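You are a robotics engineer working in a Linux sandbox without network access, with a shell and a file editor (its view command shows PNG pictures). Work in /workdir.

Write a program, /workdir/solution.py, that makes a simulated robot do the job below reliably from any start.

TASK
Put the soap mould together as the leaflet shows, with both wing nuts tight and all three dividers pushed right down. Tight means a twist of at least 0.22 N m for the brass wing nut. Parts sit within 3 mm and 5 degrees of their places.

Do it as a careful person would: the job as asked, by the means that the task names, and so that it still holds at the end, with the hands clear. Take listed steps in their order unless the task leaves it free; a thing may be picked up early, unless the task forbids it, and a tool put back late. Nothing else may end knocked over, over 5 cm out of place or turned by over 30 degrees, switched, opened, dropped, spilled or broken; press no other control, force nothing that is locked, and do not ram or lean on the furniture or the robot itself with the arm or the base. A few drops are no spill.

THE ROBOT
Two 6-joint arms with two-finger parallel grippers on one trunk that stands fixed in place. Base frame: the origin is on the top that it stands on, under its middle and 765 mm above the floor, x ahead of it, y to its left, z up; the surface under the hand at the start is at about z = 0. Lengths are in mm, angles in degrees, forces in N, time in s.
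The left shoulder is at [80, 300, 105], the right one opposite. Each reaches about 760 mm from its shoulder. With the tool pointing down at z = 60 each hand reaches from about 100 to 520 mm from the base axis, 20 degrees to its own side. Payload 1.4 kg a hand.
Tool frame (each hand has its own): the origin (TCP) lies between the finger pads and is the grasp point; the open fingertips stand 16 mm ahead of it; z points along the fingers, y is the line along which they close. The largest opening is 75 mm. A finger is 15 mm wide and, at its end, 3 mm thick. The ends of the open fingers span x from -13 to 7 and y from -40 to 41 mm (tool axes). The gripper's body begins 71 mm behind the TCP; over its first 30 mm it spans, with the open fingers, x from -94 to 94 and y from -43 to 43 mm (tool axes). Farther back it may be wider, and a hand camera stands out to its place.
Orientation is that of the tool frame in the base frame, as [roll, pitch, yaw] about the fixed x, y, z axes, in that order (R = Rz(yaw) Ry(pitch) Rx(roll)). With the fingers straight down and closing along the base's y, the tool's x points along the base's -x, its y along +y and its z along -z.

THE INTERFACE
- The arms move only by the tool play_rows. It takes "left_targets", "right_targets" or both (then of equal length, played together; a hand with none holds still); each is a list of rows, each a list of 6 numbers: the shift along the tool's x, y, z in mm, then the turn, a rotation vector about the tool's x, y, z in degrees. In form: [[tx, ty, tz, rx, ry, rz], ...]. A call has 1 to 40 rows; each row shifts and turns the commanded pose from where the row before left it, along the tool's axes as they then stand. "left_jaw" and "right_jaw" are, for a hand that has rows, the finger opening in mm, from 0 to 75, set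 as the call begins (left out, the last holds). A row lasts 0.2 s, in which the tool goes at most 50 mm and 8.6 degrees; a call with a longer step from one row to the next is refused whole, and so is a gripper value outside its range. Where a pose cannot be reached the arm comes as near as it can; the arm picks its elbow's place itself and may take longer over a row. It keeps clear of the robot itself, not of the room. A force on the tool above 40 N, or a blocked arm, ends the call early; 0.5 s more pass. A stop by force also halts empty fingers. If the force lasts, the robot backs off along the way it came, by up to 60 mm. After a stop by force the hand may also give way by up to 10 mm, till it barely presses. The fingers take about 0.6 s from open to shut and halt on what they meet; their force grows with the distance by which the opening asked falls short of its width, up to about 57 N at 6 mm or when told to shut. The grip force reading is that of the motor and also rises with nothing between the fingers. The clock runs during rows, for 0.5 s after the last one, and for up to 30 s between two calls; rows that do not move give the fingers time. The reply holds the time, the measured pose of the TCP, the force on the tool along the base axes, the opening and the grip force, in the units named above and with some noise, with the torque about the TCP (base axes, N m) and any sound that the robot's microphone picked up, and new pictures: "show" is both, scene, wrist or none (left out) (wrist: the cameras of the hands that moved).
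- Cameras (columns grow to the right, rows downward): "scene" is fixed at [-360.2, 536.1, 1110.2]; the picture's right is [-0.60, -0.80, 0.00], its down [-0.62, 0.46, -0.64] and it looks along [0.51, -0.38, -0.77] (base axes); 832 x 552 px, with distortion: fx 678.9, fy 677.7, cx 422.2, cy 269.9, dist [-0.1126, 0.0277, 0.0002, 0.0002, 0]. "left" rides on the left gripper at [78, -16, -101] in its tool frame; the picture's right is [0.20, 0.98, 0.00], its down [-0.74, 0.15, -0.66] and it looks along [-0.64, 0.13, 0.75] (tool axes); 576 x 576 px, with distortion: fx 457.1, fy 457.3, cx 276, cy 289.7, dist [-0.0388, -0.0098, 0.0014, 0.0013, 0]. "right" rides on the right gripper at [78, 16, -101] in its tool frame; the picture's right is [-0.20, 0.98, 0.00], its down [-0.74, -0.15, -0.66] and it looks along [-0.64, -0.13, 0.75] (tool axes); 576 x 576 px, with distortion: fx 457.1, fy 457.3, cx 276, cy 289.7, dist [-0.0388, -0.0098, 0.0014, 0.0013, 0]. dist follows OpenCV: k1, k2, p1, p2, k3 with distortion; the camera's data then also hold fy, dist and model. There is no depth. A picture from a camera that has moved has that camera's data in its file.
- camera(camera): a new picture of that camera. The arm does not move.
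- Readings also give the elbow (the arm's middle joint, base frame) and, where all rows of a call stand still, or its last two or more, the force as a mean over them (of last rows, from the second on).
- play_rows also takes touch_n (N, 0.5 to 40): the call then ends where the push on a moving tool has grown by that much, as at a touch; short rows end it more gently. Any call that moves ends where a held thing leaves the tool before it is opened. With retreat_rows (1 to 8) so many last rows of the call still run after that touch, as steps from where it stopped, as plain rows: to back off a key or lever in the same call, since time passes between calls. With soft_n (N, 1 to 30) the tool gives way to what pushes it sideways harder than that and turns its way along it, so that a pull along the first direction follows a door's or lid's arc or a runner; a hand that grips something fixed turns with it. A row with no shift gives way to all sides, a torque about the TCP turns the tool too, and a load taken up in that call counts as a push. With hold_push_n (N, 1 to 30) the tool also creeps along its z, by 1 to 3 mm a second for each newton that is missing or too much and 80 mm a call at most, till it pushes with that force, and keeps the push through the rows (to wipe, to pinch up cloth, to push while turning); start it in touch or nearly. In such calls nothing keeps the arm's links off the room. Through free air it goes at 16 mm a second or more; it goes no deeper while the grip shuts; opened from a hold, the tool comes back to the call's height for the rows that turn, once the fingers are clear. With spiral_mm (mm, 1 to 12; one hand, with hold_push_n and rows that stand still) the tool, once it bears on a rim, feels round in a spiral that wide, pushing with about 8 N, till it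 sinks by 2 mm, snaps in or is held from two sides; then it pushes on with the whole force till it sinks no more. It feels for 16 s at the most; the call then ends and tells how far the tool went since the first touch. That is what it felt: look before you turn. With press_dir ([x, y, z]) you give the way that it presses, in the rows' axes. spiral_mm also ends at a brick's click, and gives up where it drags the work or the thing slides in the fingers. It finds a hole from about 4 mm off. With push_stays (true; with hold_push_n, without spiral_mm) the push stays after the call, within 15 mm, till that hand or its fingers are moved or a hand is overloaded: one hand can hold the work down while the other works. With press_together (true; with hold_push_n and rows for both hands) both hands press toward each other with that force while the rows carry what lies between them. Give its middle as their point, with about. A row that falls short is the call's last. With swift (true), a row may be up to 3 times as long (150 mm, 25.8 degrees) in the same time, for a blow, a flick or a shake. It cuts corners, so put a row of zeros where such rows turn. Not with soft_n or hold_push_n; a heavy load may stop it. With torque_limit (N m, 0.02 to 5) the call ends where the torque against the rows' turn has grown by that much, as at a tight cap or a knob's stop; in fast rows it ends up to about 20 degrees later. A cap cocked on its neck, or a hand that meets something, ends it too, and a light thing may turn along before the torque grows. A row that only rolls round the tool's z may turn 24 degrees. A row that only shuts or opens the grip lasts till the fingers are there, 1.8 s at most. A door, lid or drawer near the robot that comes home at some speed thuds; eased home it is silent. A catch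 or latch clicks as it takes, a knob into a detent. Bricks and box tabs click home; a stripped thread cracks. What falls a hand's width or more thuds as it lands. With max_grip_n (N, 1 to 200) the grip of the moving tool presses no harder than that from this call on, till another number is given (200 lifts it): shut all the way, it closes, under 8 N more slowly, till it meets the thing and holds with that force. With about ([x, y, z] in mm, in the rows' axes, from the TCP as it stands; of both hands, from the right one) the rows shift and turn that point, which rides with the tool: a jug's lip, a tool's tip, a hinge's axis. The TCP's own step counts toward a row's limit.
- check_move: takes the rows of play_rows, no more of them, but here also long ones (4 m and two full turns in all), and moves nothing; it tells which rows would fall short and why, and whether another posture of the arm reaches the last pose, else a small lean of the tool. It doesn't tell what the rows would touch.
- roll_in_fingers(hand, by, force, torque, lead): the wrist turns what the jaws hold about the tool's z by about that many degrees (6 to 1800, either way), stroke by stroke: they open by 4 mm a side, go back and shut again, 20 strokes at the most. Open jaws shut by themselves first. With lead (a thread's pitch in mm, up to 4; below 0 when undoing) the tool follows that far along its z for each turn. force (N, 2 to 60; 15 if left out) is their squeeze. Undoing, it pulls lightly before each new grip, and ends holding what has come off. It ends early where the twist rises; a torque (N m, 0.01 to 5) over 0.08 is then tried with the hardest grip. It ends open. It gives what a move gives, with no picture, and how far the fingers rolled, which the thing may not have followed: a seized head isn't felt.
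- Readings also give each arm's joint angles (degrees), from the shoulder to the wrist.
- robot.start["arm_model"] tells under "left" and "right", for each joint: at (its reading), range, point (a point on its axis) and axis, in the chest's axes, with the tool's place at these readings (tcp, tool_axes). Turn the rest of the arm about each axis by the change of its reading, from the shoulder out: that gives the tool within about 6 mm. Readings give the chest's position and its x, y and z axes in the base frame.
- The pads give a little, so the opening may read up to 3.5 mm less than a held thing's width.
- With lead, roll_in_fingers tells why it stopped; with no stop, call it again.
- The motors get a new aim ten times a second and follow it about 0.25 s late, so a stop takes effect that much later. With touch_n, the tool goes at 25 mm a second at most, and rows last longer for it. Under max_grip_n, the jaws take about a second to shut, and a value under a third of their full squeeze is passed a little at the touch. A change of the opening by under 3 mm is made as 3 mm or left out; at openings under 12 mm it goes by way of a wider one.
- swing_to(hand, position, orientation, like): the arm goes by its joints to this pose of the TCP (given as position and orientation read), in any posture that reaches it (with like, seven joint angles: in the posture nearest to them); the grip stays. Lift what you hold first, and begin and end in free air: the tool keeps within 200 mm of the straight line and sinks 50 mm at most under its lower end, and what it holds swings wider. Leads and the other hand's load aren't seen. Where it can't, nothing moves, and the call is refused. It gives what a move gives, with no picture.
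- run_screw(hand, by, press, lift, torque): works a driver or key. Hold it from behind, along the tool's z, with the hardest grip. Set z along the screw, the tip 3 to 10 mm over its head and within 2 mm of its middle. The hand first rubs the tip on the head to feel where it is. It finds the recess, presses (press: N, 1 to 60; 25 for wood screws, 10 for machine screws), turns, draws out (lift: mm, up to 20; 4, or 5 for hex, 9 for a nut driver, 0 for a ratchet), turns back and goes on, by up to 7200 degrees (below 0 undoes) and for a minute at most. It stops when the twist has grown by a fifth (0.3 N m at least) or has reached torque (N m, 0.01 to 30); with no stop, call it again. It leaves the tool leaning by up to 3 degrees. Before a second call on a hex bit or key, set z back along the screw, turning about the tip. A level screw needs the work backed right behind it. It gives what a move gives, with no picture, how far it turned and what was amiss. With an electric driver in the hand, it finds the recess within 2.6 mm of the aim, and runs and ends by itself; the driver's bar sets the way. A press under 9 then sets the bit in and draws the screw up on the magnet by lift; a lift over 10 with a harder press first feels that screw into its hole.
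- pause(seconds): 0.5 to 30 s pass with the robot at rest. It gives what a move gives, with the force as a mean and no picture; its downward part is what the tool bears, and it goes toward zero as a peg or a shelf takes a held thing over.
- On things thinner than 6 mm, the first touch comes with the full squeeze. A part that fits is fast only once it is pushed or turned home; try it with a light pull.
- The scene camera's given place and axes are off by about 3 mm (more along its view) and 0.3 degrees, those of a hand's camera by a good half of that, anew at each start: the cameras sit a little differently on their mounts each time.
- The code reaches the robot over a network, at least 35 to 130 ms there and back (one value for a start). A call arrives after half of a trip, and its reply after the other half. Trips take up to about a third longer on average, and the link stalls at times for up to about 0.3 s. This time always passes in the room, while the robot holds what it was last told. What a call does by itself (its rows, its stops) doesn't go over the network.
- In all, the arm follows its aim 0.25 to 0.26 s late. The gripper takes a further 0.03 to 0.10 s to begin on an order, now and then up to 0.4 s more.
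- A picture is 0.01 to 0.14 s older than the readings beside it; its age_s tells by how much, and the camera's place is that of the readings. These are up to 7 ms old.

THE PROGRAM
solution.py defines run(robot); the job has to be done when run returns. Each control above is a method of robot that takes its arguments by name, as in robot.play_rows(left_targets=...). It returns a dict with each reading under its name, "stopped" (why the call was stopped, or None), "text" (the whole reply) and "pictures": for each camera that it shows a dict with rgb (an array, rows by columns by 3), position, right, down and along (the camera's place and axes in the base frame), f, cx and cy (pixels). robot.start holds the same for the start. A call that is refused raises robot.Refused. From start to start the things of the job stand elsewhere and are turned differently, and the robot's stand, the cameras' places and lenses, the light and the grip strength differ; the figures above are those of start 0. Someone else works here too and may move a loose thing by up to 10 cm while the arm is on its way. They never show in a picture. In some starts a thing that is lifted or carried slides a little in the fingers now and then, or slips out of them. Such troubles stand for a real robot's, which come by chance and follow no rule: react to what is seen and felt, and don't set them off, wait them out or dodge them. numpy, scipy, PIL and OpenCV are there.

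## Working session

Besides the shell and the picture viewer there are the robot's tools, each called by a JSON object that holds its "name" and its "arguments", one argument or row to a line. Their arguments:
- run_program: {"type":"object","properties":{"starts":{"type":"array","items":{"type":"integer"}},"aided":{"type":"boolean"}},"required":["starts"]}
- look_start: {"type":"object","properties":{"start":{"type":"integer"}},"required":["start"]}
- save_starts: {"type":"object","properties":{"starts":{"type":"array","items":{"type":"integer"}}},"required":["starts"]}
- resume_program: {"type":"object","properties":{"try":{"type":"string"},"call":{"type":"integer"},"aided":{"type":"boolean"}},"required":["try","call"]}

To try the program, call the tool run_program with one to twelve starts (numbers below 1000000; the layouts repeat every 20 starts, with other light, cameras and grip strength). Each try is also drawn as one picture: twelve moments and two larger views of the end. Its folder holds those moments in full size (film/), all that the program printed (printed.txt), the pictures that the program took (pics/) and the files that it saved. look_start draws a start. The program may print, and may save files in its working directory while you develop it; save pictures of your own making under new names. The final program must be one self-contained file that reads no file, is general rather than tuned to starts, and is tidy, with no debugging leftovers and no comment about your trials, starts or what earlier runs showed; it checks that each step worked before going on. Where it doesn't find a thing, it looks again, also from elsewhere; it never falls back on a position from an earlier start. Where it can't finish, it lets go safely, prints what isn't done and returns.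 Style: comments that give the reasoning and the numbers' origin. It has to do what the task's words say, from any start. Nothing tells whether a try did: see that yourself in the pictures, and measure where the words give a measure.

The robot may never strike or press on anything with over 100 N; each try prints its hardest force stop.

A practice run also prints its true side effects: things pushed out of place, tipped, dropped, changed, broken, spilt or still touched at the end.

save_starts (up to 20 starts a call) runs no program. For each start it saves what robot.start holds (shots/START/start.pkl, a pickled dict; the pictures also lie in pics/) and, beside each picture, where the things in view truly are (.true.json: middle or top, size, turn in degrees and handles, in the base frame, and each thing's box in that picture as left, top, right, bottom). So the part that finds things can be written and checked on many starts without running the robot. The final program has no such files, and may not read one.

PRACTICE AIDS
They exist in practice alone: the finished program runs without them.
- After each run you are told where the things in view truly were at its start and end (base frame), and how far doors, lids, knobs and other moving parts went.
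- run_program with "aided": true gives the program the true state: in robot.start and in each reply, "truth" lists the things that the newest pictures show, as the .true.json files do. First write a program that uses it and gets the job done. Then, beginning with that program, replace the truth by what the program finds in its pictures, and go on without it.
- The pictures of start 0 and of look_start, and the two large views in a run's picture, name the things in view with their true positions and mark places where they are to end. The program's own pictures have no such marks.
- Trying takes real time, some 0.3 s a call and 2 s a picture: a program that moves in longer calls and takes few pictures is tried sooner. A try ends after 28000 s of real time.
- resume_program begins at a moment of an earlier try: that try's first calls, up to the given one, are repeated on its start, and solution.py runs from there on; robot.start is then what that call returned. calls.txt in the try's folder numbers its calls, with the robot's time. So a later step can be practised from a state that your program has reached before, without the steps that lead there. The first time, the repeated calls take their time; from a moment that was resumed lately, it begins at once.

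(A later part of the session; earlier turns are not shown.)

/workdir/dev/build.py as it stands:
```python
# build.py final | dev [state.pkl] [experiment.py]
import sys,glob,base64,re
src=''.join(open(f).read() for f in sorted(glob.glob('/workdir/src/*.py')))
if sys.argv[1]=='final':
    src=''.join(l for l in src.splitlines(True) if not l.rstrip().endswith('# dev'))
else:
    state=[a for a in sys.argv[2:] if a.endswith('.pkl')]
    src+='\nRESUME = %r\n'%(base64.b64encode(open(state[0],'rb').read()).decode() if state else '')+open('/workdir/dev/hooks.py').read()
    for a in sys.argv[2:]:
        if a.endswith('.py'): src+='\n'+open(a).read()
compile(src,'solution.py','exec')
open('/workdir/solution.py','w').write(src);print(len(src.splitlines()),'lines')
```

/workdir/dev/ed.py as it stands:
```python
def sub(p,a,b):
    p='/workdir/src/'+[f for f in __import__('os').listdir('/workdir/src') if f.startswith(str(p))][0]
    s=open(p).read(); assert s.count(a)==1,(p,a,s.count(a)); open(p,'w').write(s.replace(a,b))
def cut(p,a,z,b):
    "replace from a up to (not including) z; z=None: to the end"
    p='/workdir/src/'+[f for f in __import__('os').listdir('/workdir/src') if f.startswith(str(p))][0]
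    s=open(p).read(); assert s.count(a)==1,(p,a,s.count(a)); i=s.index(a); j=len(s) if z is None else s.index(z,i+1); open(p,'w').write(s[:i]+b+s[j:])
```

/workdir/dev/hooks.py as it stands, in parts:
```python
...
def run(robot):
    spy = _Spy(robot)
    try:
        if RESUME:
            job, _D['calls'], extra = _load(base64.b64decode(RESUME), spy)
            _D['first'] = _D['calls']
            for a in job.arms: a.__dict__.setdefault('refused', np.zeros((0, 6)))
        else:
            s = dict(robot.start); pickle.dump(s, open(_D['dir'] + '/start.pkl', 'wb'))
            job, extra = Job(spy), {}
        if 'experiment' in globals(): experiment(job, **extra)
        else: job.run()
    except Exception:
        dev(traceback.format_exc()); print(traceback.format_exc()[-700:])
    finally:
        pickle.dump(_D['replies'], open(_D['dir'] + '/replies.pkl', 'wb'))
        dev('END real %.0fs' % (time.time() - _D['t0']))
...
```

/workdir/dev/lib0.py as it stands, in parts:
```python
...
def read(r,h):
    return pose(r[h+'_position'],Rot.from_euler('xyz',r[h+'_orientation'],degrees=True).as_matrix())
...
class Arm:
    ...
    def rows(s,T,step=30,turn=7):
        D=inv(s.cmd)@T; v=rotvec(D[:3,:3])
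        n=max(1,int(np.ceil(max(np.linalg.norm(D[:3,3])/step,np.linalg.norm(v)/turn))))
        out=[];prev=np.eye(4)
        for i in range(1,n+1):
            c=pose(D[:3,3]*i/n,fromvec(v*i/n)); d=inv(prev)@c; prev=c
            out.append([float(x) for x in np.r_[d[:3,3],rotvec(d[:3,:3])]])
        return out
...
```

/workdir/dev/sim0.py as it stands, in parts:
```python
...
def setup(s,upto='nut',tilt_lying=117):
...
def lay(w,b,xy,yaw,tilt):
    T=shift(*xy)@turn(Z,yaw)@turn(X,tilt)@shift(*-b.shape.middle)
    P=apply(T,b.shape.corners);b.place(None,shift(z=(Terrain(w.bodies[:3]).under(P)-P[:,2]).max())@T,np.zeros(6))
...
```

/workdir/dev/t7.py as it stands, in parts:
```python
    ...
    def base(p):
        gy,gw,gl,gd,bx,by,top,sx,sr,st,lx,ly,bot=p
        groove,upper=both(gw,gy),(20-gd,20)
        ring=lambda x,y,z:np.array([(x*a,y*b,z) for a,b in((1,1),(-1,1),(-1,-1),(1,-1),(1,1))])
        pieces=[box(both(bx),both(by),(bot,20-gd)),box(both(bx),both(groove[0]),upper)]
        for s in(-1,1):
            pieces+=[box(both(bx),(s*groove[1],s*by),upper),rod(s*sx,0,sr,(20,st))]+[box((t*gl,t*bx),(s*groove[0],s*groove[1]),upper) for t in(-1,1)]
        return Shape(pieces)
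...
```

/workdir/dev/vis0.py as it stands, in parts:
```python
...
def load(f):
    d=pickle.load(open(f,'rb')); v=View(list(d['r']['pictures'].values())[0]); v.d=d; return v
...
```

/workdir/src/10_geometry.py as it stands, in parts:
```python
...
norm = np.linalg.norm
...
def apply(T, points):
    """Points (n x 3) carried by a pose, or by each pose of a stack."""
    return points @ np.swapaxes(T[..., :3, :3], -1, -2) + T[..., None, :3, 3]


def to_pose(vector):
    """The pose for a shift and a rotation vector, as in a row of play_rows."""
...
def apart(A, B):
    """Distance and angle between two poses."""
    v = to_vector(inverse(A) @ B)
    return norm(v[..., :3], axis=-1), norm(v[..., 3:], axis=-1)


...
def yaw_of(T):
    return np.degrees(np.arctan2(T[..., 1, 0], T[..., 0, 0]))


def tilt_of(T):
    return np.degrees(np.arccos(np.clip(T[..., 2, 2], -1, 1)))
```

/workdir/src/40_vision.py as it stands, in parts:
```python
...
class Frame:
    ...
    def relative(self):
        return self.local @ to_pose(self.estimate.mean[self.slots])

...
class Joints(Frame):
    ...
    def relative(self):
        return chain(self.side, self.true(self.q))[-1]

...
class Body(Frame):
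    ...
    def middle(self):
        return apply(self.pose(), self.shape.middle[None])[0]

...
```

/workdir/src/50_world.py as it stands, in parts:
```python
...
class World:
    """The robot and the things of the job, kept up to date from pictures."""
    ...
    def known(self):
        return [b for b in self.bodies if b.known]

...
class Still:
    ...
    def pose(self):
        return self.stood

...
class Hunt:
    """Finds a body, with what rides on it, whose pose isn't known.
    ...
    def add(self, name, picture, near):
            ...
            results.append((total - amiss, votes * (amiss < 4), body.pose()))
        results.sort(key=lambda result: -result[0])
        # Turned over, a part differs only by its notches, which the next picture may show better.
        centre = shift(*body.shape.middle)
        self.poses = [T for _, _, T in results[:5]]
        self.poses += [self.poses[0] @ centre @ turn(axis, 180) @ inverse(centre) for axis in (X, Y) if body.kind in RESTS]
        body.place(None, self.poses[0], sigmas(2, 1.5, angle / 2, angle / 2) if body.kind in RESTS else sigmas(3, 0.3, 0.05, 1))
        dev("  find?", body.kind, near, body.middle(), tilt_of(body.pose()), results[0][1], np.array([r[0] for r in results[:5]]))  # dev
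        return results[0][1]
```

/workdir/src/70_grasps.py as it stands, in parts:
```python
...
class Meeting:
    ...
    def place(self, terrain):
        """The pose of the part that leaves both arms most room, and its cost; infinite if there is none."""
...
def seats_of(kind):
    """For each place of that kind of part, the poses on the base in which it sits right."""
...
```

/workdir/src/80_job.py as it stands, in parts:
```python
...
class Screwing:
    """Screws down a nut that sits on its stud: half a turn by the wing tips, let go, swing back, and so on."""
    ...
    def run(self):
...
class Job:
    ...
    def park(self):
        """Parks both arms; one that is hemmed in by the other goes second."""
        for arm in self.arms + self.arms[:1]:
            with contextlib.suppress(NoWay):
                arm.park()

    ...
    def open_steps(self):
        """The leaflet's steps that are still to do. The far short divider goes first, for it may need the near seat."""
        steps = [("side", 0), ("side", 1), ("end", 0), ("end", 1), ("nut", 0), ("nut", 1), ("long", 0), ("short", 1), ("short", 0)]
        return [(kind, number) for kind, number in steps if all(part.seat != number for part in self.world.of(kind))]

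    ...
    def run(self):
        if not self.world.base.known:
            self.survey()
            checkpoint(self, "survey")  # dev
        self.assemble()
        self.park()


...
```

{"name": "run_program", "arguments": {
  "starts": [1,3,4,5,6,7,8,9],
  "aided": true
}}

```text
start 1: the program ran to its end; ended at 27 s after 25 calls; force stops 0; side effects: none; picture: runs/021_start1/film.png
truly, at the start (base frame, mm): soap mould base middle [318.0, 54.0, 46.0], turned -90.0 degrees; soap mould side middle [357.0, 398.0, 38.0], turned -1.0 degrees; soap mould end middle [387.0, -165.0, 36.0], turned -90.0 degrees; short soap divider middle [286.0, -305.0, 42.0], turned 0.0 degrees; soap mould side middle [356.0, 328.0, 38.0], turned -1.0 degrees; soap mould end middle [387.0, -235.0, 36.0], turned -90.0 degrees; short soap divider middle [411.0, -305.0, 42.0], turned 0.0 degrees; long soap divider middle [356.0, 258.0, 42.0], turned -1.0 degrees; brass wing nut middle [226.0, -175.0, 17.0], turned -88.0 degrees; brass wing nut middle [218.0, -264.0, 17.0], turned 167.0 degrees; left soap mould parts board middle [356.0, 328.0, 12.0], turned -91.0 degrees; right soap mould parts board middle [347.0, -227.0, 12.0], turned -90.0 degrees; soap mould leaflet middle [593.0, 45.0, 133.0], turned -90.0 degrees; nativity scene ground middle [345.0, 378.0, -209.0], turned 0.0 degrees
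truly, at the end (base frame, mm): soap mould base middle [318.0, 54.0, 46.0], turned -90.0 degrees; soap mould side middle [357.0, 398.0, 38.0], turned -1.0 degrees; soap mould end middle [387.0, -165.0, 36.0], turned -90.0 degrees; short soap divider middle [286.0, -305.0, 42.0], turned 0.0 degrees; soap mould side middle [356.0, 328.0, 38.0], turned -1.0 degrees; soap mould end middle [387.0, -235.0, 36.0], turned -90.0 degrees; long soap divider middle [356.0, 258.0, 42.0], turned -1.0 degrees; brass wing nut middle [226.0, -175.0, 17.0], turned -88.0 degrees; brass wing nut middle [218.0, -264.0, 17.0], turned 167.0 degrees; right soap mould parts board middle [347.0, -227.0, 12.0], turned -90.0 degrees; left soap mould parts board middle [356.0, 328.0, 12.0], turned -91.0 degrees; nativity scene ground middle [345.0, 378.0, -209.0], turned 0.0 degrees; soap mould leaflet middle [593.0, 45.0, 133.0], turned -90.0 degrees
nt) for haunt in self.haunts(body)):
           ~~~^^^^^^^^^^^^^^^^^^^^^^^^^^^^^^^^^^^^^^^^^^^^^^^^^^^^^^^^^^^
  File "solution.py", line 2144, in <genexpr>
    if not any(self.examine(body, *haunt) for haunt in self.haunts(body)):
               ~~~~~~~~~~~~^^^^^^^^^^^^^^
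  File "solution.py", line 2114, in examine
    arm, _ = self.visit(body, place, unlike, votes > 0)
             ~~~~~~~~~~^^^^^^^^^^^^^^^^^^^^^^^^^^^^^^^^
  File "solution.py", line 2094, in visit
    verdict = None if arm.load else arm.look_at(place, [body] * placed, distance, unlike)
                                                       ~~~~~~~^~~~~~~~
TypeError: can't multiply sequence by non-int of type 'numpy.bool'

start 3: the program ran to its end; ended at 32 s after 30 calls; force stops 0; side effects: none; picture: runs/021_start3/film.png
truly, at the start (base frame, mm): soap mould base middle [266.0, 25.0, 46.0], turned -90.0 degrees; soap mould side middle [302.0, 372.0, 38.0], turned 1.0 degrees; soap mould end middle [335.0, -170.0, 36.0], turned -85.0 degrees; short soap divider middle [224.0, -333.0, 42.0], turned 0.0 degrees; soap mould side middle [304.0, 302.0, 38.0], turned 1.0 degrees; soap mould end middle [324.0, -264.0, 36.0], turned -90.0 degrees; short soap divider middle [349.0, -334.0, 42.0], turned 0.0 degrees; long soap divider middle [305.0, 232.0, 42.0], turned 1.0 degrees; brass wing nut middle [178.0, -157.0, 17.0], turned 118.0 degrees; brass wing nut middle [209.0, -283.0, 17.0], turned -95.0 degrees; left soap mould parts board middle [303.0, 302.0, 12.0], turned -89.0 degrees; right soap mould parts board middle [285.0, -255.0, 12.0], turned -90.0 degrees; soap mould leaflet middle [549.0, 27.0, 133.0], turned -88.0 degrees
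truly, at the end (base frame, mm): soap mould base middle [266.0, 25.0, 46.0], turned -90.0 degrees; soap mould side middle [302.0, 372.0, 38.0], turned 1.0 degrees; soap mould end middle [335.0, -170.0, 36.0], turned -85.0 degrees; short soap divider middle [224.0, -333.0, 42.0], turned 0.0 degrees; soap mould side middle [304.0, 302.0, 38.0], turned 1.0 degrees; soap mould end middle [324.0, -264.0, 36.0], turned -90.0 degrees; short soap divider middle [349.0, -334.0, 42.0], turned 0.0 degrees; long soap divider middle [305.0, 232.0, 42.0], turned 1.0 degrees; brass wing nut middle [178.0, -157.0, 17.0], turned 118.0 degrees; brass wing nut middle [209.0, -283.0, 17.0], turned -95.0 degrees; left soap mould parts board middle [303.0, 302.0, 12.0], turned -89.0 degrees; right soap mould parts board middle [285.0, -255.0, 12.0], turned -90.0 degrees; soap mould leaflet middle [549.0, 27.0, 133.0], turned -88.0 degrees
nt) for haunt in self.haunts(body)):
           ~~~^^^^^^^^^^^^^^^^^^^^^^^^^^^^^^^^^^^^^^^^^^^^^^^^^^^^^^^^^^^
  File "solution.py", line 2144, in <genexpr>
    if not any(self.examine(body, *haunt) for haunt in self.haunts(body)):
               ~~~~~~~~~~~~^^^^^^^^^^^^^^
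  File "solution.py", line 2114, in examine
    arm, _ = self.visit(body, place, unlike, votes > 0)
             ~~~~~~~~~~^^^^^^^^^^^^^^^^^^^^^^^^^^^^^^^^
  File "solution.py", line 2094, in visit
    verdict = None if arm.load else arm.look_at(place, [body] * placed, distance, unlike)
                                                       ~~~~~~~^~~~~~~~
TypeError: can't multiply sequence by non-int of type 'numpy.bool'

start 4: the program ran to its end; ended at 30 s after 23 calls; force stops 0; side effects: none; picture: runs/021_start4/film.png
truly, at the start (base frame, mm): soap mould base middle [307.0, 28.0, 46.0], turned -94.0 degrees; soap mould side middle [364.0, 375.0, 38.0], turned -4.0 degrees; soap mould end middle [359.0, -195.0, 36.0], turned -94.0 degrees; short soap divider middle [249.0, -327.0, 42.0], turned -4.0 degrees; soap mould side middle [358.0, 305.0, 38.0], turned -4.0 degrees; soap mould end middle [354.0, -265.0, 36.0], turned -94.0 degrees; short soap divider middle [373.0, -336.0, 42.0], turned -4.0 degrees; long soap divider middle [353.0, 235.0, 42.0], turned -4.0 degrees; brass wing nut middle [211.0, -150.0, 17.0], turned -59.0 degrees; brass wing nut middle [197.0, -288.0, 17.0], turned -171.0 degrees; left soap mould parts board middle [358.0, 305.0, 12.0], turned -94.0 degrees; right soap mould parts board middle [315.0, -253.0, 12.0], turned -94.0 degrees; soap mould leaflet middle [576.0, 7.0, 133.0], turned -93.0 degrees
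truly, at the end (base frame, mm): soap mould base middle [307.0, 28.0, 46.0], turned -94.0 degrees; soap mould side middle [364.0, 375.0, 38.0], turned -4.0 degrees; soap mould end middle [359.0, -195.0, 36.0], turned -94.0 degrees; short soap divider middle [249.0, -327.0, 42.0], turned -4.0 degrees; soap mould side middle [358.0, 305.0, 38.0], turned -4.0 degrees; soap mould end middle [354.0, -265.0, 36.0], turned -94.0 degrees; short soap divider middle [373.0, -336.0, 42.0], turned -4.0 degrees; long soap divider middle [353.0, 235.0, 42.0], turned -4.0 degrees; brass wing nut middle [211.0, -150.0, 17.0], turned -59.0 degrees; brass wing nut middle [197.0, -288.0, 17.0], turned -171.0 degrees; right soap mould parts board middle [315.0, -253.0, 12.0], turned -94.0 degrees; left soap mould parts board middle [358.0, 305.0, 12.0], turned -94.0 degrees; soap mould leaflet middle [576.0, 7.0, 133.0], turned -93.0 degrees
nt) for haunt in self.haunts(body)):
           ~~~^^^^^^^^^^^^^^^^^^^^^^^^^^^^^^^^^^^^^^^^^^^^^^^^^^^^^^^^^^^
  File "solution.py", line 2144, in <genexpr>
    if not any(self.examine(body, *haunt) for haunt in self.haunts(body)):
               ~~~~~~~~~~~~^^^^^^^^^^^^^^
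  File "solution.py", line 2114, in examine
    arm, _ = self.visit(body, place, unlike, votes > 0)
             ~~~~~~~~~~^^^^^^^^^^^^^^^^^^^^^^^^^^^^^^^^
  File "solution.py", line 2094, in visit
    verdict = None if arm.load else arm.look_at(place, [body] * placed, distance, unlike)
                                                       ~~~~~~~^~~~~~~~
TypeError: can't multiply sequence by non-int of type 'numpy.bool'

start 5: the program ran to its end; ended at 28 s after 28 calls; force stops 0; side effects: none; picture: runs/021_start5/film.png
truly, at the start (base frame, mm): soap mould base middle [309.0, -4.0, 46.0], turned -98.0 degrees; soap mould side middle [426.0, 327.0, 38.0], turned -9.0 degrees; soap mould end middle [347.0, -230.0, 36.0], turned -98.0 degrees; short soap divider middle [229.0, -354.0, 42.0], turned -8.0 degrees; soap mould side middle [415.0, 258.0, 38.0], turned -9.0 degrees; soap mould end middle [337.0, -300.0, 36.0], turned -98.0 degrees; short soap divider middle [352.0, -372.0, 42.0], turned -8.0 degrees; long soap divider middle [403.0, 189.0, 42.0], turned -9.0 degrees; brass wing nut middle [171.0, -197.0, 17.0], turned -159.0 degrees; brass wing nut middle [195.0, -275.0, 17.0], turned -117.0 degrees; left soap mould parts board middle [415.0, 258.0, 12.0], turned -99.0 degrees; right soap mould parts board middle [299.0, -286.0, 12.0], turned -98.0 degrees; soap mould leaflet middle [606.0, -58.0, 133.0], turned -98.0 degrees
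truly, at the end (base frame, mm): soap mould base middle [309.0, -4.0, 46.0], turned -98.0 degrees; soap mould side middle [426.0, 327.0, 38.0], turned -9.0 degrees; soap mould end middle [347.0, -230.0, 36.0], turned -98.0 degrees; short soap divider middle [229.0, -354.0, 42.0], turned -8.0 degrees; soap mould side middle [415.0, 258.0, 38.0], turned -9.0 degrees; soap mould end middle [337.0, -300.0, 36.0], turned -98.0 degrees; short soap divider middle [352.0, -372.0, 42.0], turned -8.0 degrees; long soap divider middle [403.0, 189.0, 42.0], turned -9.0 degrees; brass wing nut middle [171.0, -197.0, 17.0], turned -159.0 degrees; brass wing nut middle [195.0, -275.0, 17.0], turned -117.0 degrees; right soap mould parts board middle [299.0, -286.0, 12.0], turned -98.0 degrees; left soap mould parts board middle [415.0, 258.0, 12.0], turned -99.0 degrees; soap mould leaflet middle [606.0, -58.0, 133.0], turned -98.0 degrees
nt) for haunt in self.haunts(body)):
           ~~~^^^^^^^^^^^^^^^^^^^^^^^^^^^^^^^^^^^^^^^^^^^^^^^^^^^^^^^^^^^
  File "solution.py", line 2144, in <genexpr>
    if not any(self.examine(body, *haunt) for haunt in self.haunts(body)):
               ~~~~~~~~~~~~^^^^^^^^^^^^^^
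  File "solution.py", line 2114, in examine
    arm, _ = self.visit(body, place, unlike, votes > 0)
             ~~~~~~~~~~^^^^^^^^^^^^^^^^^^^^^^^^^^^^^^^^
  File "solution.py", line 2094, in visit
    verdict = None if arm.load else arm.look_at(place, [body] * placed, distance, unlike)
                                                       ~~~~~~~^~~~~~~~
TypeError: can't multiply sequence by non-int of type 'numpy.bool'

start 6: the program ran to its end; ended at 29 s after 24 calls; force stops 0; side effects: none; picture: runs/021_start6/film.png
truly, at the start (base frame, mm): soap mould base middle [251.0, 83.0, 46.0], turned -83.0 degrees; soap mould side middle [261.0, 432.0, 38.0], turned 2.0 degrees; soap mould end middle [319.0, -135.0, 36.0], turned -88.0 degrees; soap mould side middle [263.0, 362.0, 38.0], turned 2.0 degrees; soap mould end middle [322.0, -205.0, 36.0], turned -88.0 degrees; short soap divider middle [349.0, -274.0, 42.0], turned 2.0 degrees; long soap divider middle [266.0, 292.0, 42.0], turned 2.0 degrees; brass wing nut middle [151.0, -113.0, 16.0], turned 103.0 degrees; brass wing nut middle [203.0, -198.0, 17.0], turned -62.0 degrees; left soap mould parts board middle [263.0, 362.0, 12.0], turned -88.0 degrees; right soap mould parts board middle [281.0, -198.0, 12.0], turned -88.0 degrees; soap mould leaflet middle [512.0, 90.0, 133.0], turned -87.0 degrees
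truly, at the end (base frame, mm): soap mould base middle [251.0, 83.0, 46.0], turned -83.0 degrees; soap mould side middle [261.0, 432.0, 38.0], turned 2.0 degrees; soap mould end middle [319.0, -135.0, 36.0], turned -88.0 degrees; soap mould side middle [263.0, 362.0, 38.0], turned 2.0 degrees; soap mould end middle [322.0, -205.0, 36.0], turned -88.0 degrees; short soap divider middle [349.0, -274.0, 42.0], turned 2.0 degrees; long soap divider middle [266.0, 292.0, 42.0], turned 2.0 degrees; brass wing nut middle [151.0, -113.0, 16.0], turned 103.0 degrees; brass wing nut middle [203.0, -198.0, 17.0], turned -62.0 degrees; right soap mould parts board middle [281.0, -198.0, 12.0], turned -88.0 degrees; left soap mould parts board middle [263.0, 362.0, 12.0], turned -88.0 degrees; soap mould leaflet middle [512.0, 90.0, 133.0], turned -87.0 degrees
nt) for haunt in self.haunts(body)):
           ~~~^^^^^^^^^^^^^^^^^^^^^^^^^^^^^^^^^^^^^^^^^^^^^^^^^^^^^^^^^^^
  File "solution.py", line 2144, in <genexpr>
    if not any(self.examine(body, *haunt) for haunt in self.haunts(body)):
               ~~~~~~~~~~~~^^^^^^^^^^^^^^
  File "solution.py", line 2114, in examine
    arm, _ = self.visit(body, place, unlike, votes > 0)
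             ~~~~~~~~~~^^^^^^^^^^^^^^^^^^^^^^^^^^^^^^^^
  File "solution.py", line 2094, in visit
    verdict = None if arm.load else arm.look_at(place, [body] * placed, distance, unlike)
                                                       ~~~~~~~^~~~~~~~
TypeError: can't multiply sequence by non-int of type 'numpy.bool'

start 7: the program ran to its end; ended at 28 s after 22 calls; force stops 0; side effects: none; picture: runs/021_start7/film.png
truly, at the start (base frame, mm): soap mould base middle [306.0, 66.0, 46.0], turned -93.0 degrees; soap mould side middle [384.0, 412.0, 38.0], turned -5.0 degrees; soap mould end middle [364.0, -157.0, 36.0], turned -93.0 degrees; short soap divider middle [257.0, -290.0, 42.0], turned -3.0 degrees; soap mould side middle [378.0, 342.0, 38.0], turned -5.0 degrees; soap mould end middle [360.0, -226.0, 36.0], turned -93.0 degrees; short soap divider middle [382.0, -297.0, 42.0], turned -3.0 degrees; long soap divider middle [372.0, 272.0, 42.0], turned -5.0 degrees; brass wing nut middle [195.0, -134.0, 16.0], turned 44.0 degrees; left soap mould parts board middle [378.0, 342.0, 12.0], turned -95.0 degrees; right soap mould parts board middle [321.0, -216.0, 12.0], turned -93.0 degrees; soap mould leaflet middle [594.0, 43.0, 133.0], turned -94.0 degrees
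truly, at the end (base frame, mm): soap mould base middle [306.0, 66.0, 46.0], turned -93.0 degrees; soap mould side middle [384.0, 412.0, 38.0], turned -5.0 degrees; soap mould end middle [364.0, -157.0, 36.0], turned -93.0 degrees; short soap divider middle [257.0, -290.0, 42.0], turned -3.0 degrees; soap mould side middle [378.0, 342.0, 38.0], turned -5.0 degrees; soap mould end middle [360.0, -226.0, 36.0], turned -93.0 degrees; short soap divider middle [382.0, -297.0, 42.0], turned -3.0 degrees; long soap divider middle [372.0, 272.0, 42.0], turned -5.0 degrees; brass wing nut middle [195.0, -134.0, 16.0], turned 44.0 degrees; brass wing nut middle [213.0, -242.0, 17.0], turned -108.0 degrees; right soap mould parts board middle [321.0, -216.0, 12.0], turned -93.0 degrees; left soap mould parts board middle [378.0, 342.0, 12.0], turned -95.0 degrees; soap mould leaflet middle [594.0, 43.0, 133.0], turned -94.0 degrees
nt) for haunt in self.haunts(body)):
           ~~~^^^^^^^^^^^^^^^^^^^^^^^^^^^^^^^^^^^^^^^^^^^^^^^^^^^^^^^^^^^
  File "solution.py", line 2144, in <genexpr>
    if not any(self.examine(body, *haunt) for haunt in self.haunts(body)):
               ~~~~~~~~~~~~^^^^^^^^^^^^^^
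  File "solution.py", line 2114, in examine
    arm, _ = self.visit(body, place, unlike, votes > 0)
             ~~~~~~~~~~^^^^^^^^^^^^^^^^^^^^^^^^^^^^^^^^
  File "solution.py", line 2094, in visit
    verdict = None if arm.load else arm.look_at(place, [body] * placed, distance, unlike)
                                                       ~~~~~~~^~~~~~~~
TypeError: can't multiply sequence by non-int of type 'numpy.bool'

start 8: the program ran to its end; ended at 28 s after 24 calls; force stops 0; side effects: none; picture: runs/021_start8/film.png
truly, at the start (base frame, mm): soap mould base middle [293.0, 47.0, 46.0], turned -85.0 degrees; soap mould side middle [306.0, 393.0, 38.0], turned 5.0 degrees; soap mould end middle [380.0, -165.0, 36.0], turned -85.0 degrees; short soap divider middle [292.0, -312.0, 42.0], turned 5.0 degrees; soap mould side middle [311.0, 324.0, 38.0], turned 5.0 degrees; soap mould end middle [386.0, -235.0, 36.0], turned -85.0 degrees; short soap divider middle [416.0, -302.0, 42.0], turned 5.0 degrees; long soap divider middle [317.0, 254.0, 42.0], turned 5.0 degrees; brass wing nut middle [239.0, -251.0, 17.0], turned -108.0 degrees; right soap mould parts board middle [345.0, -230.0, 12.0], turned -85.0 degrees; left soap mould parts board middle [311.0, 324.0, 12.0], turned -85.0 degrees; soap mould leaflet middle [573.0, 64.0, 133.0], turned -84.0 degrees
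truly, at the end (base frame, mm): soap mould base middle [293.0, 47.0, 46.0], turned -85.0 degrees; soap mould side middle [306.0, 393.0, 38.0], turned 5.0 degrees; soap mould end middle [380.0, -165.0, 36.0], turned -85.0 degrees; short soap divider middle [292.0, -312.0, 42.0], turned 5.0 degrees; soap mould side middle [311.0, 324.0, 38.0], turned 5.0 degrees; soap mould end middle [386.0, -235.0, 36.0], turned -85.0 degrees; short soap divider middle [416.0, -302.0, 42.0], turned 5.0 degrees; long soap divider middle [317.0, 254.0, 42.0], turned 5.0 degrees; brass wing nut middle [224.0, -187.0, 17.0], turned 31.0 degrees; brass wing nut middle [239.0, -251.0, 17.0], turned -108.0 degrees; right soap mould parts board middle [345.0, -230.0, 12.0], turned -85.0 degrees; left soap mould parts board middle [311.0, 324.0, 12.0], turned -85.0 degrees; soap mould leaflet middle [573.0, 64.0, 133.0], turned -84.0 degrees
nt) for haunt in self.haunts(body)):
           ~~~^^^^^^^^^^^^^^^^^^^^^^^^^^^^^^^^^^^^^^^^^^^^^^^^^^^^^^^^^^^
  File "solution.py", line 2144, in <genexpr>
    if not any(self.examine(body, *haunt) for haunt in self.haunts(body)):
               ~~~~~~~~~~~~^^^^^^^^^^^^^^
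  File "solution.py", line 2114, in examine
    arm, _ = self.visit(body, place, unlike, votes > 0)
             ~~~~~~~~~~^^^^^^^^^^^^^^^^^^^^^^^^^^^^^^^^
  File "solution.py", line 2094, in visit
    verdict = None if arm.load else arm.look_at(place, [body] * placed, distance, unlike)
                                                       ~~~~~~~^~~~~~~~
TypeError: can't multiply sequence by non-int of type 'numpy.bool'

start 9: the program ran to its end; ended at 28 s after 22 calls; force stops 0; side effects: none; picture: runs/021_start9/film.png
truly, at the start (base frame, mm): soap mould base middle [252.0, 104.0, 46.0], turned -93.0 degrees; soap mould side middle [298.0, 452.0, 38.0], turned -3.0 degrees; soap mould end middle [312.0, -118.0, 36.0], turned -93.0 degrees; short soap divider middle [205.0, -253.0, 42.0], turned -3.0 degrees; soap mould side middle [295.0, 382.0, 38.0], turned -3.0 degrees; soap mould end middle [309.0, -188.0, 36.0], turned -93.0 degrees; short soap divider middle [330.0, -258.0, 42.0], turned -3.0 degrees; long soap divider middle [292.0, 312.0, 42.0], turned -3.0 degrees; brass wing nut middle [145.0, -70.0, 17.0], turned 160.0 degrees; brass wing nut middle [164.0, -201.0, 17.0], turned -179.0 degrees; left soap mould parts board middle [295.0, 382.0, 12.0], turned -93.0 degrees; right soap mould parts board middle [269.0, -177.0, 12.0], turned -93.0 degrees; soap mould leaflet middle [522.0, 91.0, 133.0], turned -92.0 degrees
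truly, at the end (base frame, mm): soap mould base middle [252.0, 104.0, 46.0], turned -93.0 degrees; soap mould side middle [298.0, 452.0, 38.0], turned -3.0 degrees; soap mould end middle [312.0, -118.0, 36.0], turned -93.0 degrees; soap mould side middle [295.0, 382.0, 38.0], turned -3.0 degrees; soap mould end middle [309.0, -188.0, 36.0], turned -93.0 degrees; short soap divider middle [330.0, -258.0, 42.0], turned -3.0 degrees; long soap divider middle [292.0, 312.0, 42.0], turned -3.0 degrees; brass wing nut middle [145.0, -70.0, 17.0], turned 160.0 degrees; brass wing nut middle [164.0, -201.0, 17.0], turned -179.0 degrees; right soap mould parts board middle [269.0, -177.0, 12.0], turned -93.0 degrees; left soap mould parts board middle [295.0, 382.0, 12.0], turned -93.0 degrees; soap mould leaflet middle [522.0, 91.0, 133.0], turned -92.0 degrees
nt) for haunt in self.haunts(body)):
           ~~~^^^^^^^^^^^^^^^^^^^^^^^^^^^^^^^^^^^^^^^^^^^^^^^^^^^^^^^^^^^
  File "solution.py", line 2144, in <genexpr>
    if not any(self.examine(body, *haunt) for haunt in self.haunts(body)):
               ~~~~~~~~~~~~^^^^^^^^^^^^^^
  File "solution.py", line 2114, in examine
    arm, _ = self.visit(body, place, unlike, votes > 0)
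             ~~~~~~~~~~^^^^^^^^^^^^^^^^^^^^^^^^^^^^^^^^
  File "solution.py", line 2094, in visit
    verdict = None if arm.load else arm.look_at(place, [body] * placed, distance, unlike)
                                                       ~~~~~~~^~~~~~~~
TypeError: can't multiply sequence by non-int of type 'numpy.bool'
```

```bash
cd /workdir && python3 - <<'E'
exec(open('dev/ed.py').read())
sub(50,"        return results[0][1]\n","        return int(results[0][1])\n")
E
cat > dev/fake.py <<'E'
# fake.py start [drop kind tilt y]: the whole job on a kinematic stand-in, to catch plain errors
import os; os.environ.setdefault('OPENBLAS_NUM_THREADS','1')
exec(open('/workdir/dev/sim0.py').read())
def dev(*a):
    if a[0] in('TROUBLE','tight') or os.environ.get('V') and a[0].strip() not in('move','stroke','lower'): print(R.n,*[x.round(1) if isinstance(x,np.ndarray) else x for x in a],flush=True)
class R:
    n=0; width={'left':0,'right':0}; turned=0; seq=''
    class Refused(Exception): pass
    def __init__(s,k):
        s.start=pickle.load(open(f'/workdir/shots/{k}/start.pkl','rb')); s.r=dict(s.start,stopped=None); s.T={}
    def play_rows(s,**kw):
        R.n+=1; s.r['stopped']=None
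        for h in('left','right'):
            if h+'_targets' not in kw: continue
            T=s.T.get(h,job.world.limbs[h].read); rows=np.array(kw[h+'_targets']); k=3 if kw.get('swift') else 1
            assert len(rows)<=40 and norm(rows[:,:3],axis=1).max()<=50*k and norm(rows[:,3:],axis=1).max()<=8.6*k,(rows,k)
            for r in rows: T=T@to_pose(r)
            s.T[h]=T; s.r[h+'_position']=T[:3,3]; s.r[h+'_orientation']=Rotation.from_matrix(T[:3,:3]).as_euler('xyz',degrees=True)
            if h+'_jaw' in kw: s.r[h+'_opening']=kw[h+'_jaw'] or R.width[h]-1
            if 'torque_limit' in kw: R.turned+=1
            s.r[h+'_wrist_torque']=[0,0,0.5 if R.turned%4==0 else 0]
            if 'torque_limit' in kw and R.turned%4==0: s.r['stopped']='torque'
        return s.r
    def check_move(s,**kw): R.n+=1; return {'text':''}
    def camera(s,camera): R.n+=1; return {'pictures':s.start['pictures']}
    def pause(s,**kw): return s.r
class V:
    def __init__(s,*a): pass
World.view=lambda s,*a:V()
def _see(s,view,watch=()):
    for b in watch:
        if b.parent is s.base and b.seat is None and not b.fast:
            S=np.concatenate(seats_of(b.kind)); b.place(s.base,S[np.argmin(sum(apart(S,b.relative())))],np.zeros(6))
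    return {b:(np.float64(50),np.float64(.7)) for b in s.known()}
World.see=_see
TRUE={}
def _add(s,name,p,near): s.body.place(None,TRUE[s.body],np.zeros(6)); s.views.append(0); return len(s.views)
Hunt.add=_add
_seize,_down,_hover,_run=Job.seize,Job.set_down,Job.hover,Screwing.run
def seize(s,part,hold,*a): R.width[hold.arm.name]=hold.width; R.seq+=' %s%s%.0f'%(hold.arm.name[0].upper(),part.kind[:2],hold.width); return _seize(s,part,hold,*a)
def down(s,arm,place):
    part=arm.load; _down(s,arm,place); m=apply(place,part.shape.middle[None])[0]
    t=tilt_of(place); lay(s.world,part,m[:2],yaw_of(place),0 if t<45 and part.kind in('nut','side','end') else np.sign(place[2,1]+1e-9)*90); TRUE[part]=part.pose()
DROP=sys.argv[2:]
def hover(s,arm,seat):
    r=_hover(s,arm,seat); part=arm.load
    if DROP and DROP[1]==part.kind:
        mode,_,tilt,y=DROP; DROP.clear(); keep=part.parent,part.local; B=s.world.base.pose()
        lay(s.world,part,apply(B,np.array([[0,float(y),0]]))[0,:2],yaw_of(B)+3,float(tilt)); TRUE[part]=part.pose(); part.place(*keep,np.zeros(6))
        s.robot.r[arm.name+'_opening']=0 if mode=='drop' else 2
    return r
def srun(s): R.width[s.arm.name]=45.4; return _run(s)
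Job.seize,Job.set_down,Job.hover,Screwing.run=seize,down,hover,srun
for k in map(int,sys.argv[1].split(',')):
    t=time.time(); R.n=0; R.seq=''; DROP[:]=sys.argv[2:]; job=Job(R(k)); w,_=setup(k,'side',90)
    for a,b in zip(job.world.bodies,w.bodies):
        if b.parent is None: a.place(None,b.pose(),np.zeros(6))
        a.known=a.kind!='nut'; TRUE[a]=b.pose()
    job.surveyed=True; Job.survey=lambda s:s.park()
    job.park(); job.run(); print(k,'calls',R.n,'open',job.open_steps(),R.seq,'%.0fs'%(time.time()-t),flush=True)
E
(timeout 500 python3 dev/fake.py 9 drop side 90 70 > /tmp/a.txt 2>&1 & timeout 500 python3 dev/fake.py 6 twist side 90 70 > /tmp/b.txt 2>&1; wait); tail -12 /tmp/a.txt | cut -c1-250; tail -12 /tmp/b.txt | cut -c1-250
```

```text
35 TROUBLE the side slipped from the fingers
285 tight 0.3325 (np.float64(-75.62500000000011), np.float64(5.353385416666669))
377 tight 0.3325 (np.float64(-135.62500000000014), np.float64(5.353385416666669))
9 calls 528 open []  Lsi12 Rsi60 Lsi12 Lsi12 Ren30 Ren30 Len30 Lnu45 Lnu45 Lnu45 Llo4 Rsh4 Lsh4 Rsh4 24s
40 TROUBLE the side twisted in the fingers
315 tight 0.3325 (np.float64(-90.62499999999994), np.float64(5.31866319444444))
394 tight 0.3325 (np.float64(-155.6250000000002), np.float64(5.353385416666669))
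6 calls 513 open []  Lsi12 Lsi12 Lsi12 Ren30 Ren30 Len30 Lnu45 Rnu45 Rnu16 Rnu45 Llo4 Rsh4 Rsh4 30s
```

```bash
cd /workdir && sed -i 's/print(traceback.format_exc()\[-700:\])/print(traceback.format_exc()[-120:])/' dev/hooks.py && python3 dev/build.py dev
```

```text
2549 lines
```

{"name": "run_program", "arguments": {
  "starts": [1,3,4,5,6,7,8,9],
  "aided": true
}}

```text
start 1: the program ran to its end; ended at 1035 s after 683 calls; force stops 0; side effects: mould nut is still touched; picture: runs/022_start1/film.png
truly, at the start (base frame, mm): soap mould base middle [318.0, 54.0, 46.0], turned -90.0 degrees; soap mould side middle [357.0, 398.0, 38.0], turned -1.0 degrees; soap mould end middle [387.0, -165.0, 36.0], turned -90.0 degrees; short soap divider middle [286.0, -305.0, 42.0], turned 0.0 degrees; soap mould side middle [356.0, 328.0, 38.0], turned -1.0 degrees; soap mould end middle [387.0, -235.0, 36.0], turned -90.0 degrees; short soap divider middle [411.0, -305.0, 42.0], turned 0.0 degrees; long soap divider middle [356.0, 258.0, 42.0], turned -1.0 degrees; brass wing nut middle [226.0, -175.0, 17.0], turned -88.0 degrees; brass wing nut middle [218.0, -264.0, 17.0], turned 167.0 degrees; left soap mould parts board middle [356.0, 328.0, 12.0], turned -91.0 degrees; right soap mould parts board middle [347.0, -227.0, 12.0], turned -90.0 degrees; soap mould leaflet middle [593.0, 45.0, 133.0], turned -90.0 degrees; nativity scene ground middle [345.0, 378.0, -209.0], turned 0.0 degrees
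truly, at the end (base frame, mm): soap mould base middle [321.0, 54.0, 46.0], turned -89.0 degrees; soap mould side middle [270.0, 53.0, 47.0], turned -89.0 degrees; soap mould end middle [319.0, 166.0, 49.0], turned 91.0 degrees; short soap divider middle [286.0, -305.0, 42.0], turned 0.0 degrees; soap mould side middle [372.0, 54.0, 47.0], turned -89.0 degrees; soap mould end middle [322.0, -59.0, 48.0], turned -89.0 degrees; short soap divider middle [411.0, -305.0, 42.0], turned 0.0 degrees; long soap divider middle [356.0, 258.0, 42.0], turned -1.0 degrees; brass wing nut middle [155.0, -44.0, 48.0], turned -167.0 degrees; brass wing nut middle [323.0, -68.0, 87.0], turned 17.0 degrees; left soap mould parts board middle [356.0, 328.0, 12.0], turned -91.0 degrees; right soap mould parts board middle [347.0, -227.0, 12.0], turned -90.0 degrees; soap mould leaflet middle [593.0, 45.0, 133.0], turned -90.0 degrees
 line 2434, in assemble
    raise Trouble(f"the {step[0]} can't be fitted")
<run_path>.Trouble: the nut can't be fitted

start 3: the program ran to its end; ended at 1292 s after 826 calls; force stops 0; side effects: mould nut is still touched; picture: runs/022_start3/film.png
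truly, at the start (base frame, mm): soap mould base middle [266.0, 25.0, 46.0], turned -90.0 degrees; soap mould side middle [302.0, 372.0, 38.0], turned 1.0 degrees; soap mould end middle [335.0, -170.0, 36.0], turned -85.0 degrees; short soap divider middle [224.0, -333.0, 42.0], turned 0.0 degrees; soap mould side middle [304.0, 302.0, 38.0], turned 1.0 degrees; soap mould end middle [324.0, -264.0, 36.0], turned -90.0 degrees; short soap divider middle [349.0, -334.0, 42.0], turned 0.0 degrees; long soap divider middle [305.0, 232.0, 42.0], turned 1.0 degrees; brass wing nut middle [178.0, -157.0, 17.0], turned 118.0 degrees; brass wing nut middle [209.0, -283.0, 17.0], turned -95.0 degrees; left soap mould parts board middle [303.0, 302.0, 12.0], turned -89.0 degrees; right soap mould parts board middle [285.0, -255.0, 12.0], turned -90.0 degrees; soap mould leaflet middle [549.0, 27.0, 133.0], turned -88.0 degrees
truly, at the end (base frame, mm): soap mould base middle [265.0, 26.0, 46.0], turned -90.0 degrees; soap mould side middle [214.0, 27.0, 46.0], turned -91.0 degrees; soap mould end middle [266.0, 138.0, 48.0], turned 89.0 degrees; short soap divider middle [224.0, -333.0, 42.0], turned 0.0 degrees; soap mould side middle [315.0, 25.0, 46.0], turned -90.0 degrees; soap mould end middle [263.0, -86.0, 48.0], turned -91.0 degrees; short soap divider middle [349.0, -334.0, 42.0], turned 0.0 degrees; long soap divider middle [305.0, 232.0, 42.0], turned 1.0 degrees; brass wing nut middle [111.0, -131.0, 8.0], turned 38.0 degrees; brass wing nut middle [128.0, -54.0, 45.0], turned 80.0 degrees; right soap mould parts board middle [285.0, -255.0, 12.0], turned -90.0 degrees; left soap mould parts board middle [303.0, 302.0, 12.0], turned -89.0 degrees; soap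 mould leaflet middle [549.0, 27.0, 133.0], turned -88.0 degrees
 line 2434, in assemble
    raise Trouble(f"the {step[0]} can't be fitted")
<run_path>.Trouble: the nut can't be fitted

start 4: the program ran to its end; ended at 1114 s after 689 calls; force stops 0; side effects: none; picture: runs/022_start4/film.png
truly, at the start (base frame, mm): soap mould base middle [307.0, 28.0, 46.0], turned -94.0 degrees; soap mould side middle [364.0, 375.0, 38.0], turned -4.0 degrees; soap mould end middle [359.0, -195.0, 36.0], turned -94.0 degrees; short soap divider middle [249.0, -327.0, 42.0], turned -4.0 degrees; soap mould side middle [358.0, 305.0, 38.0], turned -4.0 degrees; soap mould end middle [354.0, -265.0, 36.0], turned -94.0 degrees; short soap divider middle [373.0, -336.0, 42.0], turned -4.0 degrees; long soap divider middle [353.0, 235.0, 42.0], turned -4.0 degrees; brass wing nut middle [211.0, -150.0, 17.0], turned -59.0 degrees; brass wing nut middle [197.0, -288.0, 17.0], turned -171.0 degrees; left soap mould parts board middle [358.0, 305.0, 12.0], turned -94.0 degrees; right soap mould parts board middle [315.0, -253.0, 12.0], turned -94.0 degrees; soap mould leaflet middle [576.0, 7.0, 133.0], turned -93.0 degrees
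truly, at the end (base frame, mm): soap mould base middle [306.0, 30.0, 46.0], turned -95.0 degrees; soap mould side middle [255.0, 34.0, 46.0], turned -95.0 degrees; soap mould end middle [296.0, -82.0, 48.0], turned -95.0 degrees; short soap divider middle [304.0, -1.0, 54.0], turned 175.0 degrees; soap mould side middle [357.0, 25.0, 46.0], turned -95.0 degrees; soap mould end middle [316.0, 142.0, 48.0], turned 85.0 degrees; short soap divider middle [309.0, 61.0, 54.0], turned -4.0 degrees; long soap divider middle [307.0, 30.0, 54.0], turned -95.0 degrees; brass wing nut middle [317.0, 151.0, 87.0], turned 63.0 degrees; brass wing nut middle [295.0, -92.0, 87.0], turned 137.0 degrees; left soap mould parts board middle [361.0, 306.0, 12.0], turned -95.0 degrees; right soap mould parts board middle [316.0, -253.0, 12.0], turned -94.0 degrees; soap mould leaflet middle [577.0, 7.0, 133.0], turned -94.0 degrees

start 5: the program ran to its end; ended at 616 s after 460 calls; force stops 0; side effects: none; picture: runs/022_start5/film.png
truly, at the start (base frame, mm): soap mould base middle [309.0, -4.0, 46.0], turned -98.0 degrees; soap mould side middle [426.0, 327.0, 38.0], turned -9.0 degrees; soap mould end middle [347.0, -230.0, 36.0], turned -98.0 degrees; short soap divider middle [229.0, -354.0, 42.0], turned -8.0 degrees; soap mould side middle [415.0, 258.0, 38.0], turned -9.0 degrees; soap mould end middle [337.0, -300.0, 36.0], turned -98.0 degrees; short soap divider middle [352.0, -372.0, 42.0], turned -8.0 degrees; long soap divider middle [403.0, 189.0, 42.0], turned -9.0 degrees; brass wing nut middle [171.0, -197.0, 17.0], turned -159.0 degrees; brass wing nut middle [195.0, -275.0, 17.0], turned -117.0 degrees; left soap mould parts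 board middle [415.0, 258.0, 12.0], turned -99.0 degrees; right soap mould parts board middle [299.0, -286.0, 12.0], turned -98.0 degrees; soap mould leaflet middle [606.0, -58.0, 133.0], turned -98.0 degrees
truly, at the end (base frame, mm): soap mould base middle [309.0, -4.0, 46.0], turned -98.0 degrees; soap mould side middle [259.0, 4.0, 46.0], turned -98.0 degrees; soap mould end middle [293.0, -115.0, 48.0], turned -99.0 degrees; short soap divider middle [229.0, -354.0, 42.0], turned -8.0 degrees; soap mould side middle [360.0, -12.0, 46.0], turned -98.0 degrees; soap mould end middle [326.0, 107.0, 48.0], turned 81.0 degrees; short soap divider middle [352.0, -372.0, 42.0], turned -8.0 degrees; long soap divider middle [403.0, 189.0, 42.0], turned -9.0 degrees; brass wing nut middle [141.0, -208.0, 8.0], turned -152.0 degrees; brass wing nut middle [155.0, 85.0, 8.0], turned 174.0 degrees; right soap mould parts board middle [299.0, -286.0, 12.0], turned -98.0 degrees; left soap mould parts board middle [415.0, 258.0, 12.0], turned -99.0 degrees; soap mould leaflet middle [606.0, -58.0, 133.0], turned -98.0 degrees
 line 2434, in assemble
    raise Trouble(f"the {step[0]} can't be fitted")
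<run_path>.Trouble: the nut can't be fitted

start 6: the program ran to its end; ended at 792 s after 525 calls; force stops 0; side effects: mould nut is still touched; picture: runs/022_start6/film.png
truly, at the start (base frame, mm): soap mould base middle [251.0, 83.0, 46.0], turned -83.0 degrees; soap mould side middle [261.0, 432.0, 38.0], turned 2.0 degrees; soap mould end middle [319.0, -135.0, 36.0], turned -88.0 degrees; soap mould side middle [263.0, 362.0, 38.0], turned 2.0 degrees; soap mould end middle [322.0, -205.0, 36.0], turned -88.0 degrees; short soap divider middle [349.0, -274.0, 42.0], turned 2.0 degrees; long soap divider middle [266.0, 292.0, 42.0], turned 2.0 degrees; brass wing nut middle [151.0, -113.0, 16.0], turned 103.0 degrees; brass wing nut middle [203.0, -198.0, 17.0], turned -62.0 degrees; left soap mould parts board middle [263.0, 362.0, 12.0], turned -88.0 degrees; right soap mould parts board middle [281.0, -198.0, 12.0], turned -88.0 degrees; soap mould leaflet middle [512.0, 90.0, 133.0], turned -87.0 degrees
truly, at the end (base frame, mm): soap mould base middle [251.0, 83.0, 46.0], turned -83.0 degrees; soap mould side middle [302.0, 89.0, 46.0], turned -83.0 degrees; soap mould end middle [238.0, 194.0, 48.0], turned 97.0 degrees; short soap divider middle [224.0, -278.0, 42.0], turned 2.0 degrees; soap mould side middle [201.0, 77.0, 46.0], turned -83.0 degrees; soap mould end middle [264.0, -29.0, 48.0], turned -83.0 degrees; short soap divider middle [349.0, -274.0, 42.0], turned 2.0 degrees; long soap divider middle [266.0, 292.0, 42.0], turned 2.0 degrees; brass wing nut middle [210.0, 0.0, 170.0], turned -30.0 degrees; left soap mould parts board middle [263.0, 362.0, 12.0], turned -88.0 degrees; right soap mould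 parts board middle [281.0, -198.0, 12.0], turned -88.0 degrees; soap mould leaflet middle [512.0, 90.0, 133.0], turned -87.0 degrees
 line 2434, in assemble
    raise Trouble(f"the {step[0]} can't be fitted")
<run_path>.Trouble: the nut can't be fitted

start 7: the program ran to its end; ended at 896 s after 582 calls; force stops 0; side effects: none; picture: runs/022_start7/film.png
truly, at the start (base frame, mm): soap mould base middle [306.0, 66.0, 46.0], turned -93.0 degrees; soap mould side middle [384.0, 412.0, 38.0], turned -5.0 degrees; soap mould end middle [364.0, -157.0, 36.0], turned -93.0 degrees; short soap divider middle [257.0, -290.0, 42.0], turned -3.0 degrees; soap mould side middle [378.0, 342.0, 38.0], turned -5.0 degrees; soap mould end middle [360.0, -226.0, 36.0], turned -93.0 degrees; short soap divider middle [382.0, -297.0, 42.0], turned -3.0 degrees; long soap divider middle [372.0, 272.0, 42.0], turned -5.0 degrees; brass wing nut middle [195.0, -134.0, 16.0], turned 44.0 degrees; left soap mould parts board middle [378.0, 342.0, 12.0], turned -95.0 degrees; right soap mould parts board middle [321.0, -216.0, 12.0], turned -93.0 degrees; soap mould leaflet middle [594.0, 43.0, 133.0], turned -94.0 degrees
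truly, at the end (base frame, mm): soap mould base middle [306.0, 65.0, 46.0], turned -93.0 degrees; soap mould side middle [255.0, 67.0, 47.0], turned -93.0 degrees; soap mould end middle [313.0, 177.0, 49.0], turned 87.0 degrees; short soap divider middle [257.0, -291.0, 42.0], turned -3.0 degrees; soap mould side middle [357.0, 62.0, 47.0], turned -93.0 degrees; soap mould end middle [301.0, -48.0, 48.0], turned -93.0 degrees; short soap divider middle [382.0, -297.0, 42.0], turned -3.0 degrees; long soap divider middle [372.0, 272.0, 42.0], turned -5.0 degrees; brass wing nut middle [139.0, 151.0, 8.0], turned 141.0 degrees; right soap mould parts board middle [321.0, -216.0, 12.0], turned -93.0 degrees; left soap mould parts board middle [378.0, 342.0, 12.0], turned -95.0 degrees; soap mould leaflet middle [594.0, 43.0, 133.0], turned -94.0 degrees
 line 2434, in assemble
    raise Trouble(f"the {step[0]} can't be fitted")
<run_path>.Trouble: the nut can't be fitted

start 8: the program ran to its end; ended at 785 s after 523 calls; force stops 1, the hardest at 43 N; side effects: none; picture: runs/022_start8/film.png
truly, at the start (base frame, mm): soap mould base middle [293.0, 47.0, 46.0], turned -85.0 degrees; soap mould side middle [306.0, 393.0, 38.0], turned 5.0 degrees; soap mould end middle [380.0, -165.0, 36.0], turned -85.0 degrees; short soap divider middle [292.0, -312.0, 42.0], turned 5.0 degrees; soap mould side middle [311.0, 324.0, 38.0], turned 5.0 degrees; soap mould end middle [386.0, -235.0, 36.0], turned -85.0 degrees; short soap divider middle [416.0, -302.0, 42.0], turned 5.0 degrees; long soap divider middle [317.0, 254.0, 42.0], turned 5.0 degrees; brass wing nut middle [239.0, -251.0, 17.0], turned -108.0 degrees; right soap mould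 parts board middle [345.0, -230.0, 12.0], turned -85.0 degrees; left soap mould parts board middle [311.0, 324.0, 12.0], turned -85.0 degrees; soap mould leaflet middle [573.0, 64.0, 133.0], turned -84.0 degrees
truly, at the end (base frame, mm): soap mould base middle [291.0, 44.0, 46.0], turned -87.0 degrees; soap mould side middle [240.0, 41.0, 47.0], turned -87.0 degrees; soap mould end middle [284.0, 156.0, 49.0], turned 93.0 degrees; short soap divider middle [292.0, -313.0, 42.0], turned 5.0 degrees; soap mould side middle [342.0, 46.0, 47.0], turned -87.0 degrees; soap mould end middle [298.0, -68.0, 48.0], turned -87.0 degrees; short soap divider middle [417.0, -303.0, 42.0], turned 5.0 degrees; long soap divider middle [317.0, 254.0, 42.0], turned 5.0 degrees; brass wing nut middle [298.0, -78.0, 87.0], turned 113.0 degrees; brass wing nut middle [139.0, -224.0, 8.0], turned -152.0 degrees; right soap mould parts board middle [345.0, -230.0, 12.0], turned -85.0 degrees
 line 2434, in assemble
    raise Trouble(f"the {step[0]} can't be fitted")
<run_path>.Trouble: the nut can't be fitted

start 9: the program ran to its end; ended at 699 s after 446 calls; force stops 0; side effects: none; picture: runs/022_start9/film.png
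truly, at the start (base frame, mm): soap mould base middle [252.0, 104.0, 46.0], turned -93.0 degrees; soap mould side middle [298.0, 452.0, 38.0], turned -3.0 degrees; soap mould end middle [312.0, -118.0, 36.0], turned -93.0 degrees; short soap divider middle [205.0, -253.0, 42.0], turned -3.0 degrees; soap mould side middle [295.0, 382.0, 38.0], turned -3.0 degrees; soap mould end middle [309.0, -188.0, 36.0], turned -93.0 degrees; short soap divider middle [330.0, -258.0, 42.0], turned -3.0 degrees; long soap divider middle [292.0, 312.0, 42.0], turned -3.0 degrees; brass wing nut middle [145.0, -70.0, 17.0], turned 160.0 degrees; brass wing nut middle [164.0, -201.0, 17.0], turned -179.0 degrees; left soap mould parts board middle [295.0, 382.0, 12.0], turned -93.0 degrees; right soap mould parts board middle [269.0, -177.0, 12.0], turned -93.0 degrees; soap mould leaflet middle [522.0, 91.0, 133.0], turned -92.0 degrees
truly, at the end (base frame, mm): soap mould base middle [255.0, 104.0, 46.0], turned -92.0 degrees; soap mould side middle [204.0, 105.0, 47.0], turned -92.0 degrees; soap mould end middle [252.0, -9.0, 48.0], turned -92.0 degrees; short soap divider middle [205.0, -253.0, 42.0], turned -3.0 degrees; soap mould side middle [306.0, 102.0, 47.0], turned -92.0 degrees; soap mould end middle [258.0, 216.0, 49.0], turned 89.0 degrees; short soap divider middle [330.0, -258.0, 42.0], turned -3.0 degrees; long soap divider middle [292.0, 312.0, 42.0], turned -3.0 degrees; brass wing nut middle [188.0, -379.0, 8.0], turned -33.0 degrees; brass wing nut middle [252.0, -18.0, 87.0], turned 2.0 degrees; right soap mould parts board middle [269.0, -177.0, 12.0], turned -93.0 degrees; left soap mould parts board middle [295.0, 382.0, 12.0], turned -93.0 degrees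; soap mould leaflet middle [522.0, 91.0, 133.0], turned -92.0 degrees
 line 2434, in assemble
    raise Trouble(f"the {step[0]} can't be fitted")
<run_path>.Trouble: the nut can't be fitted
```

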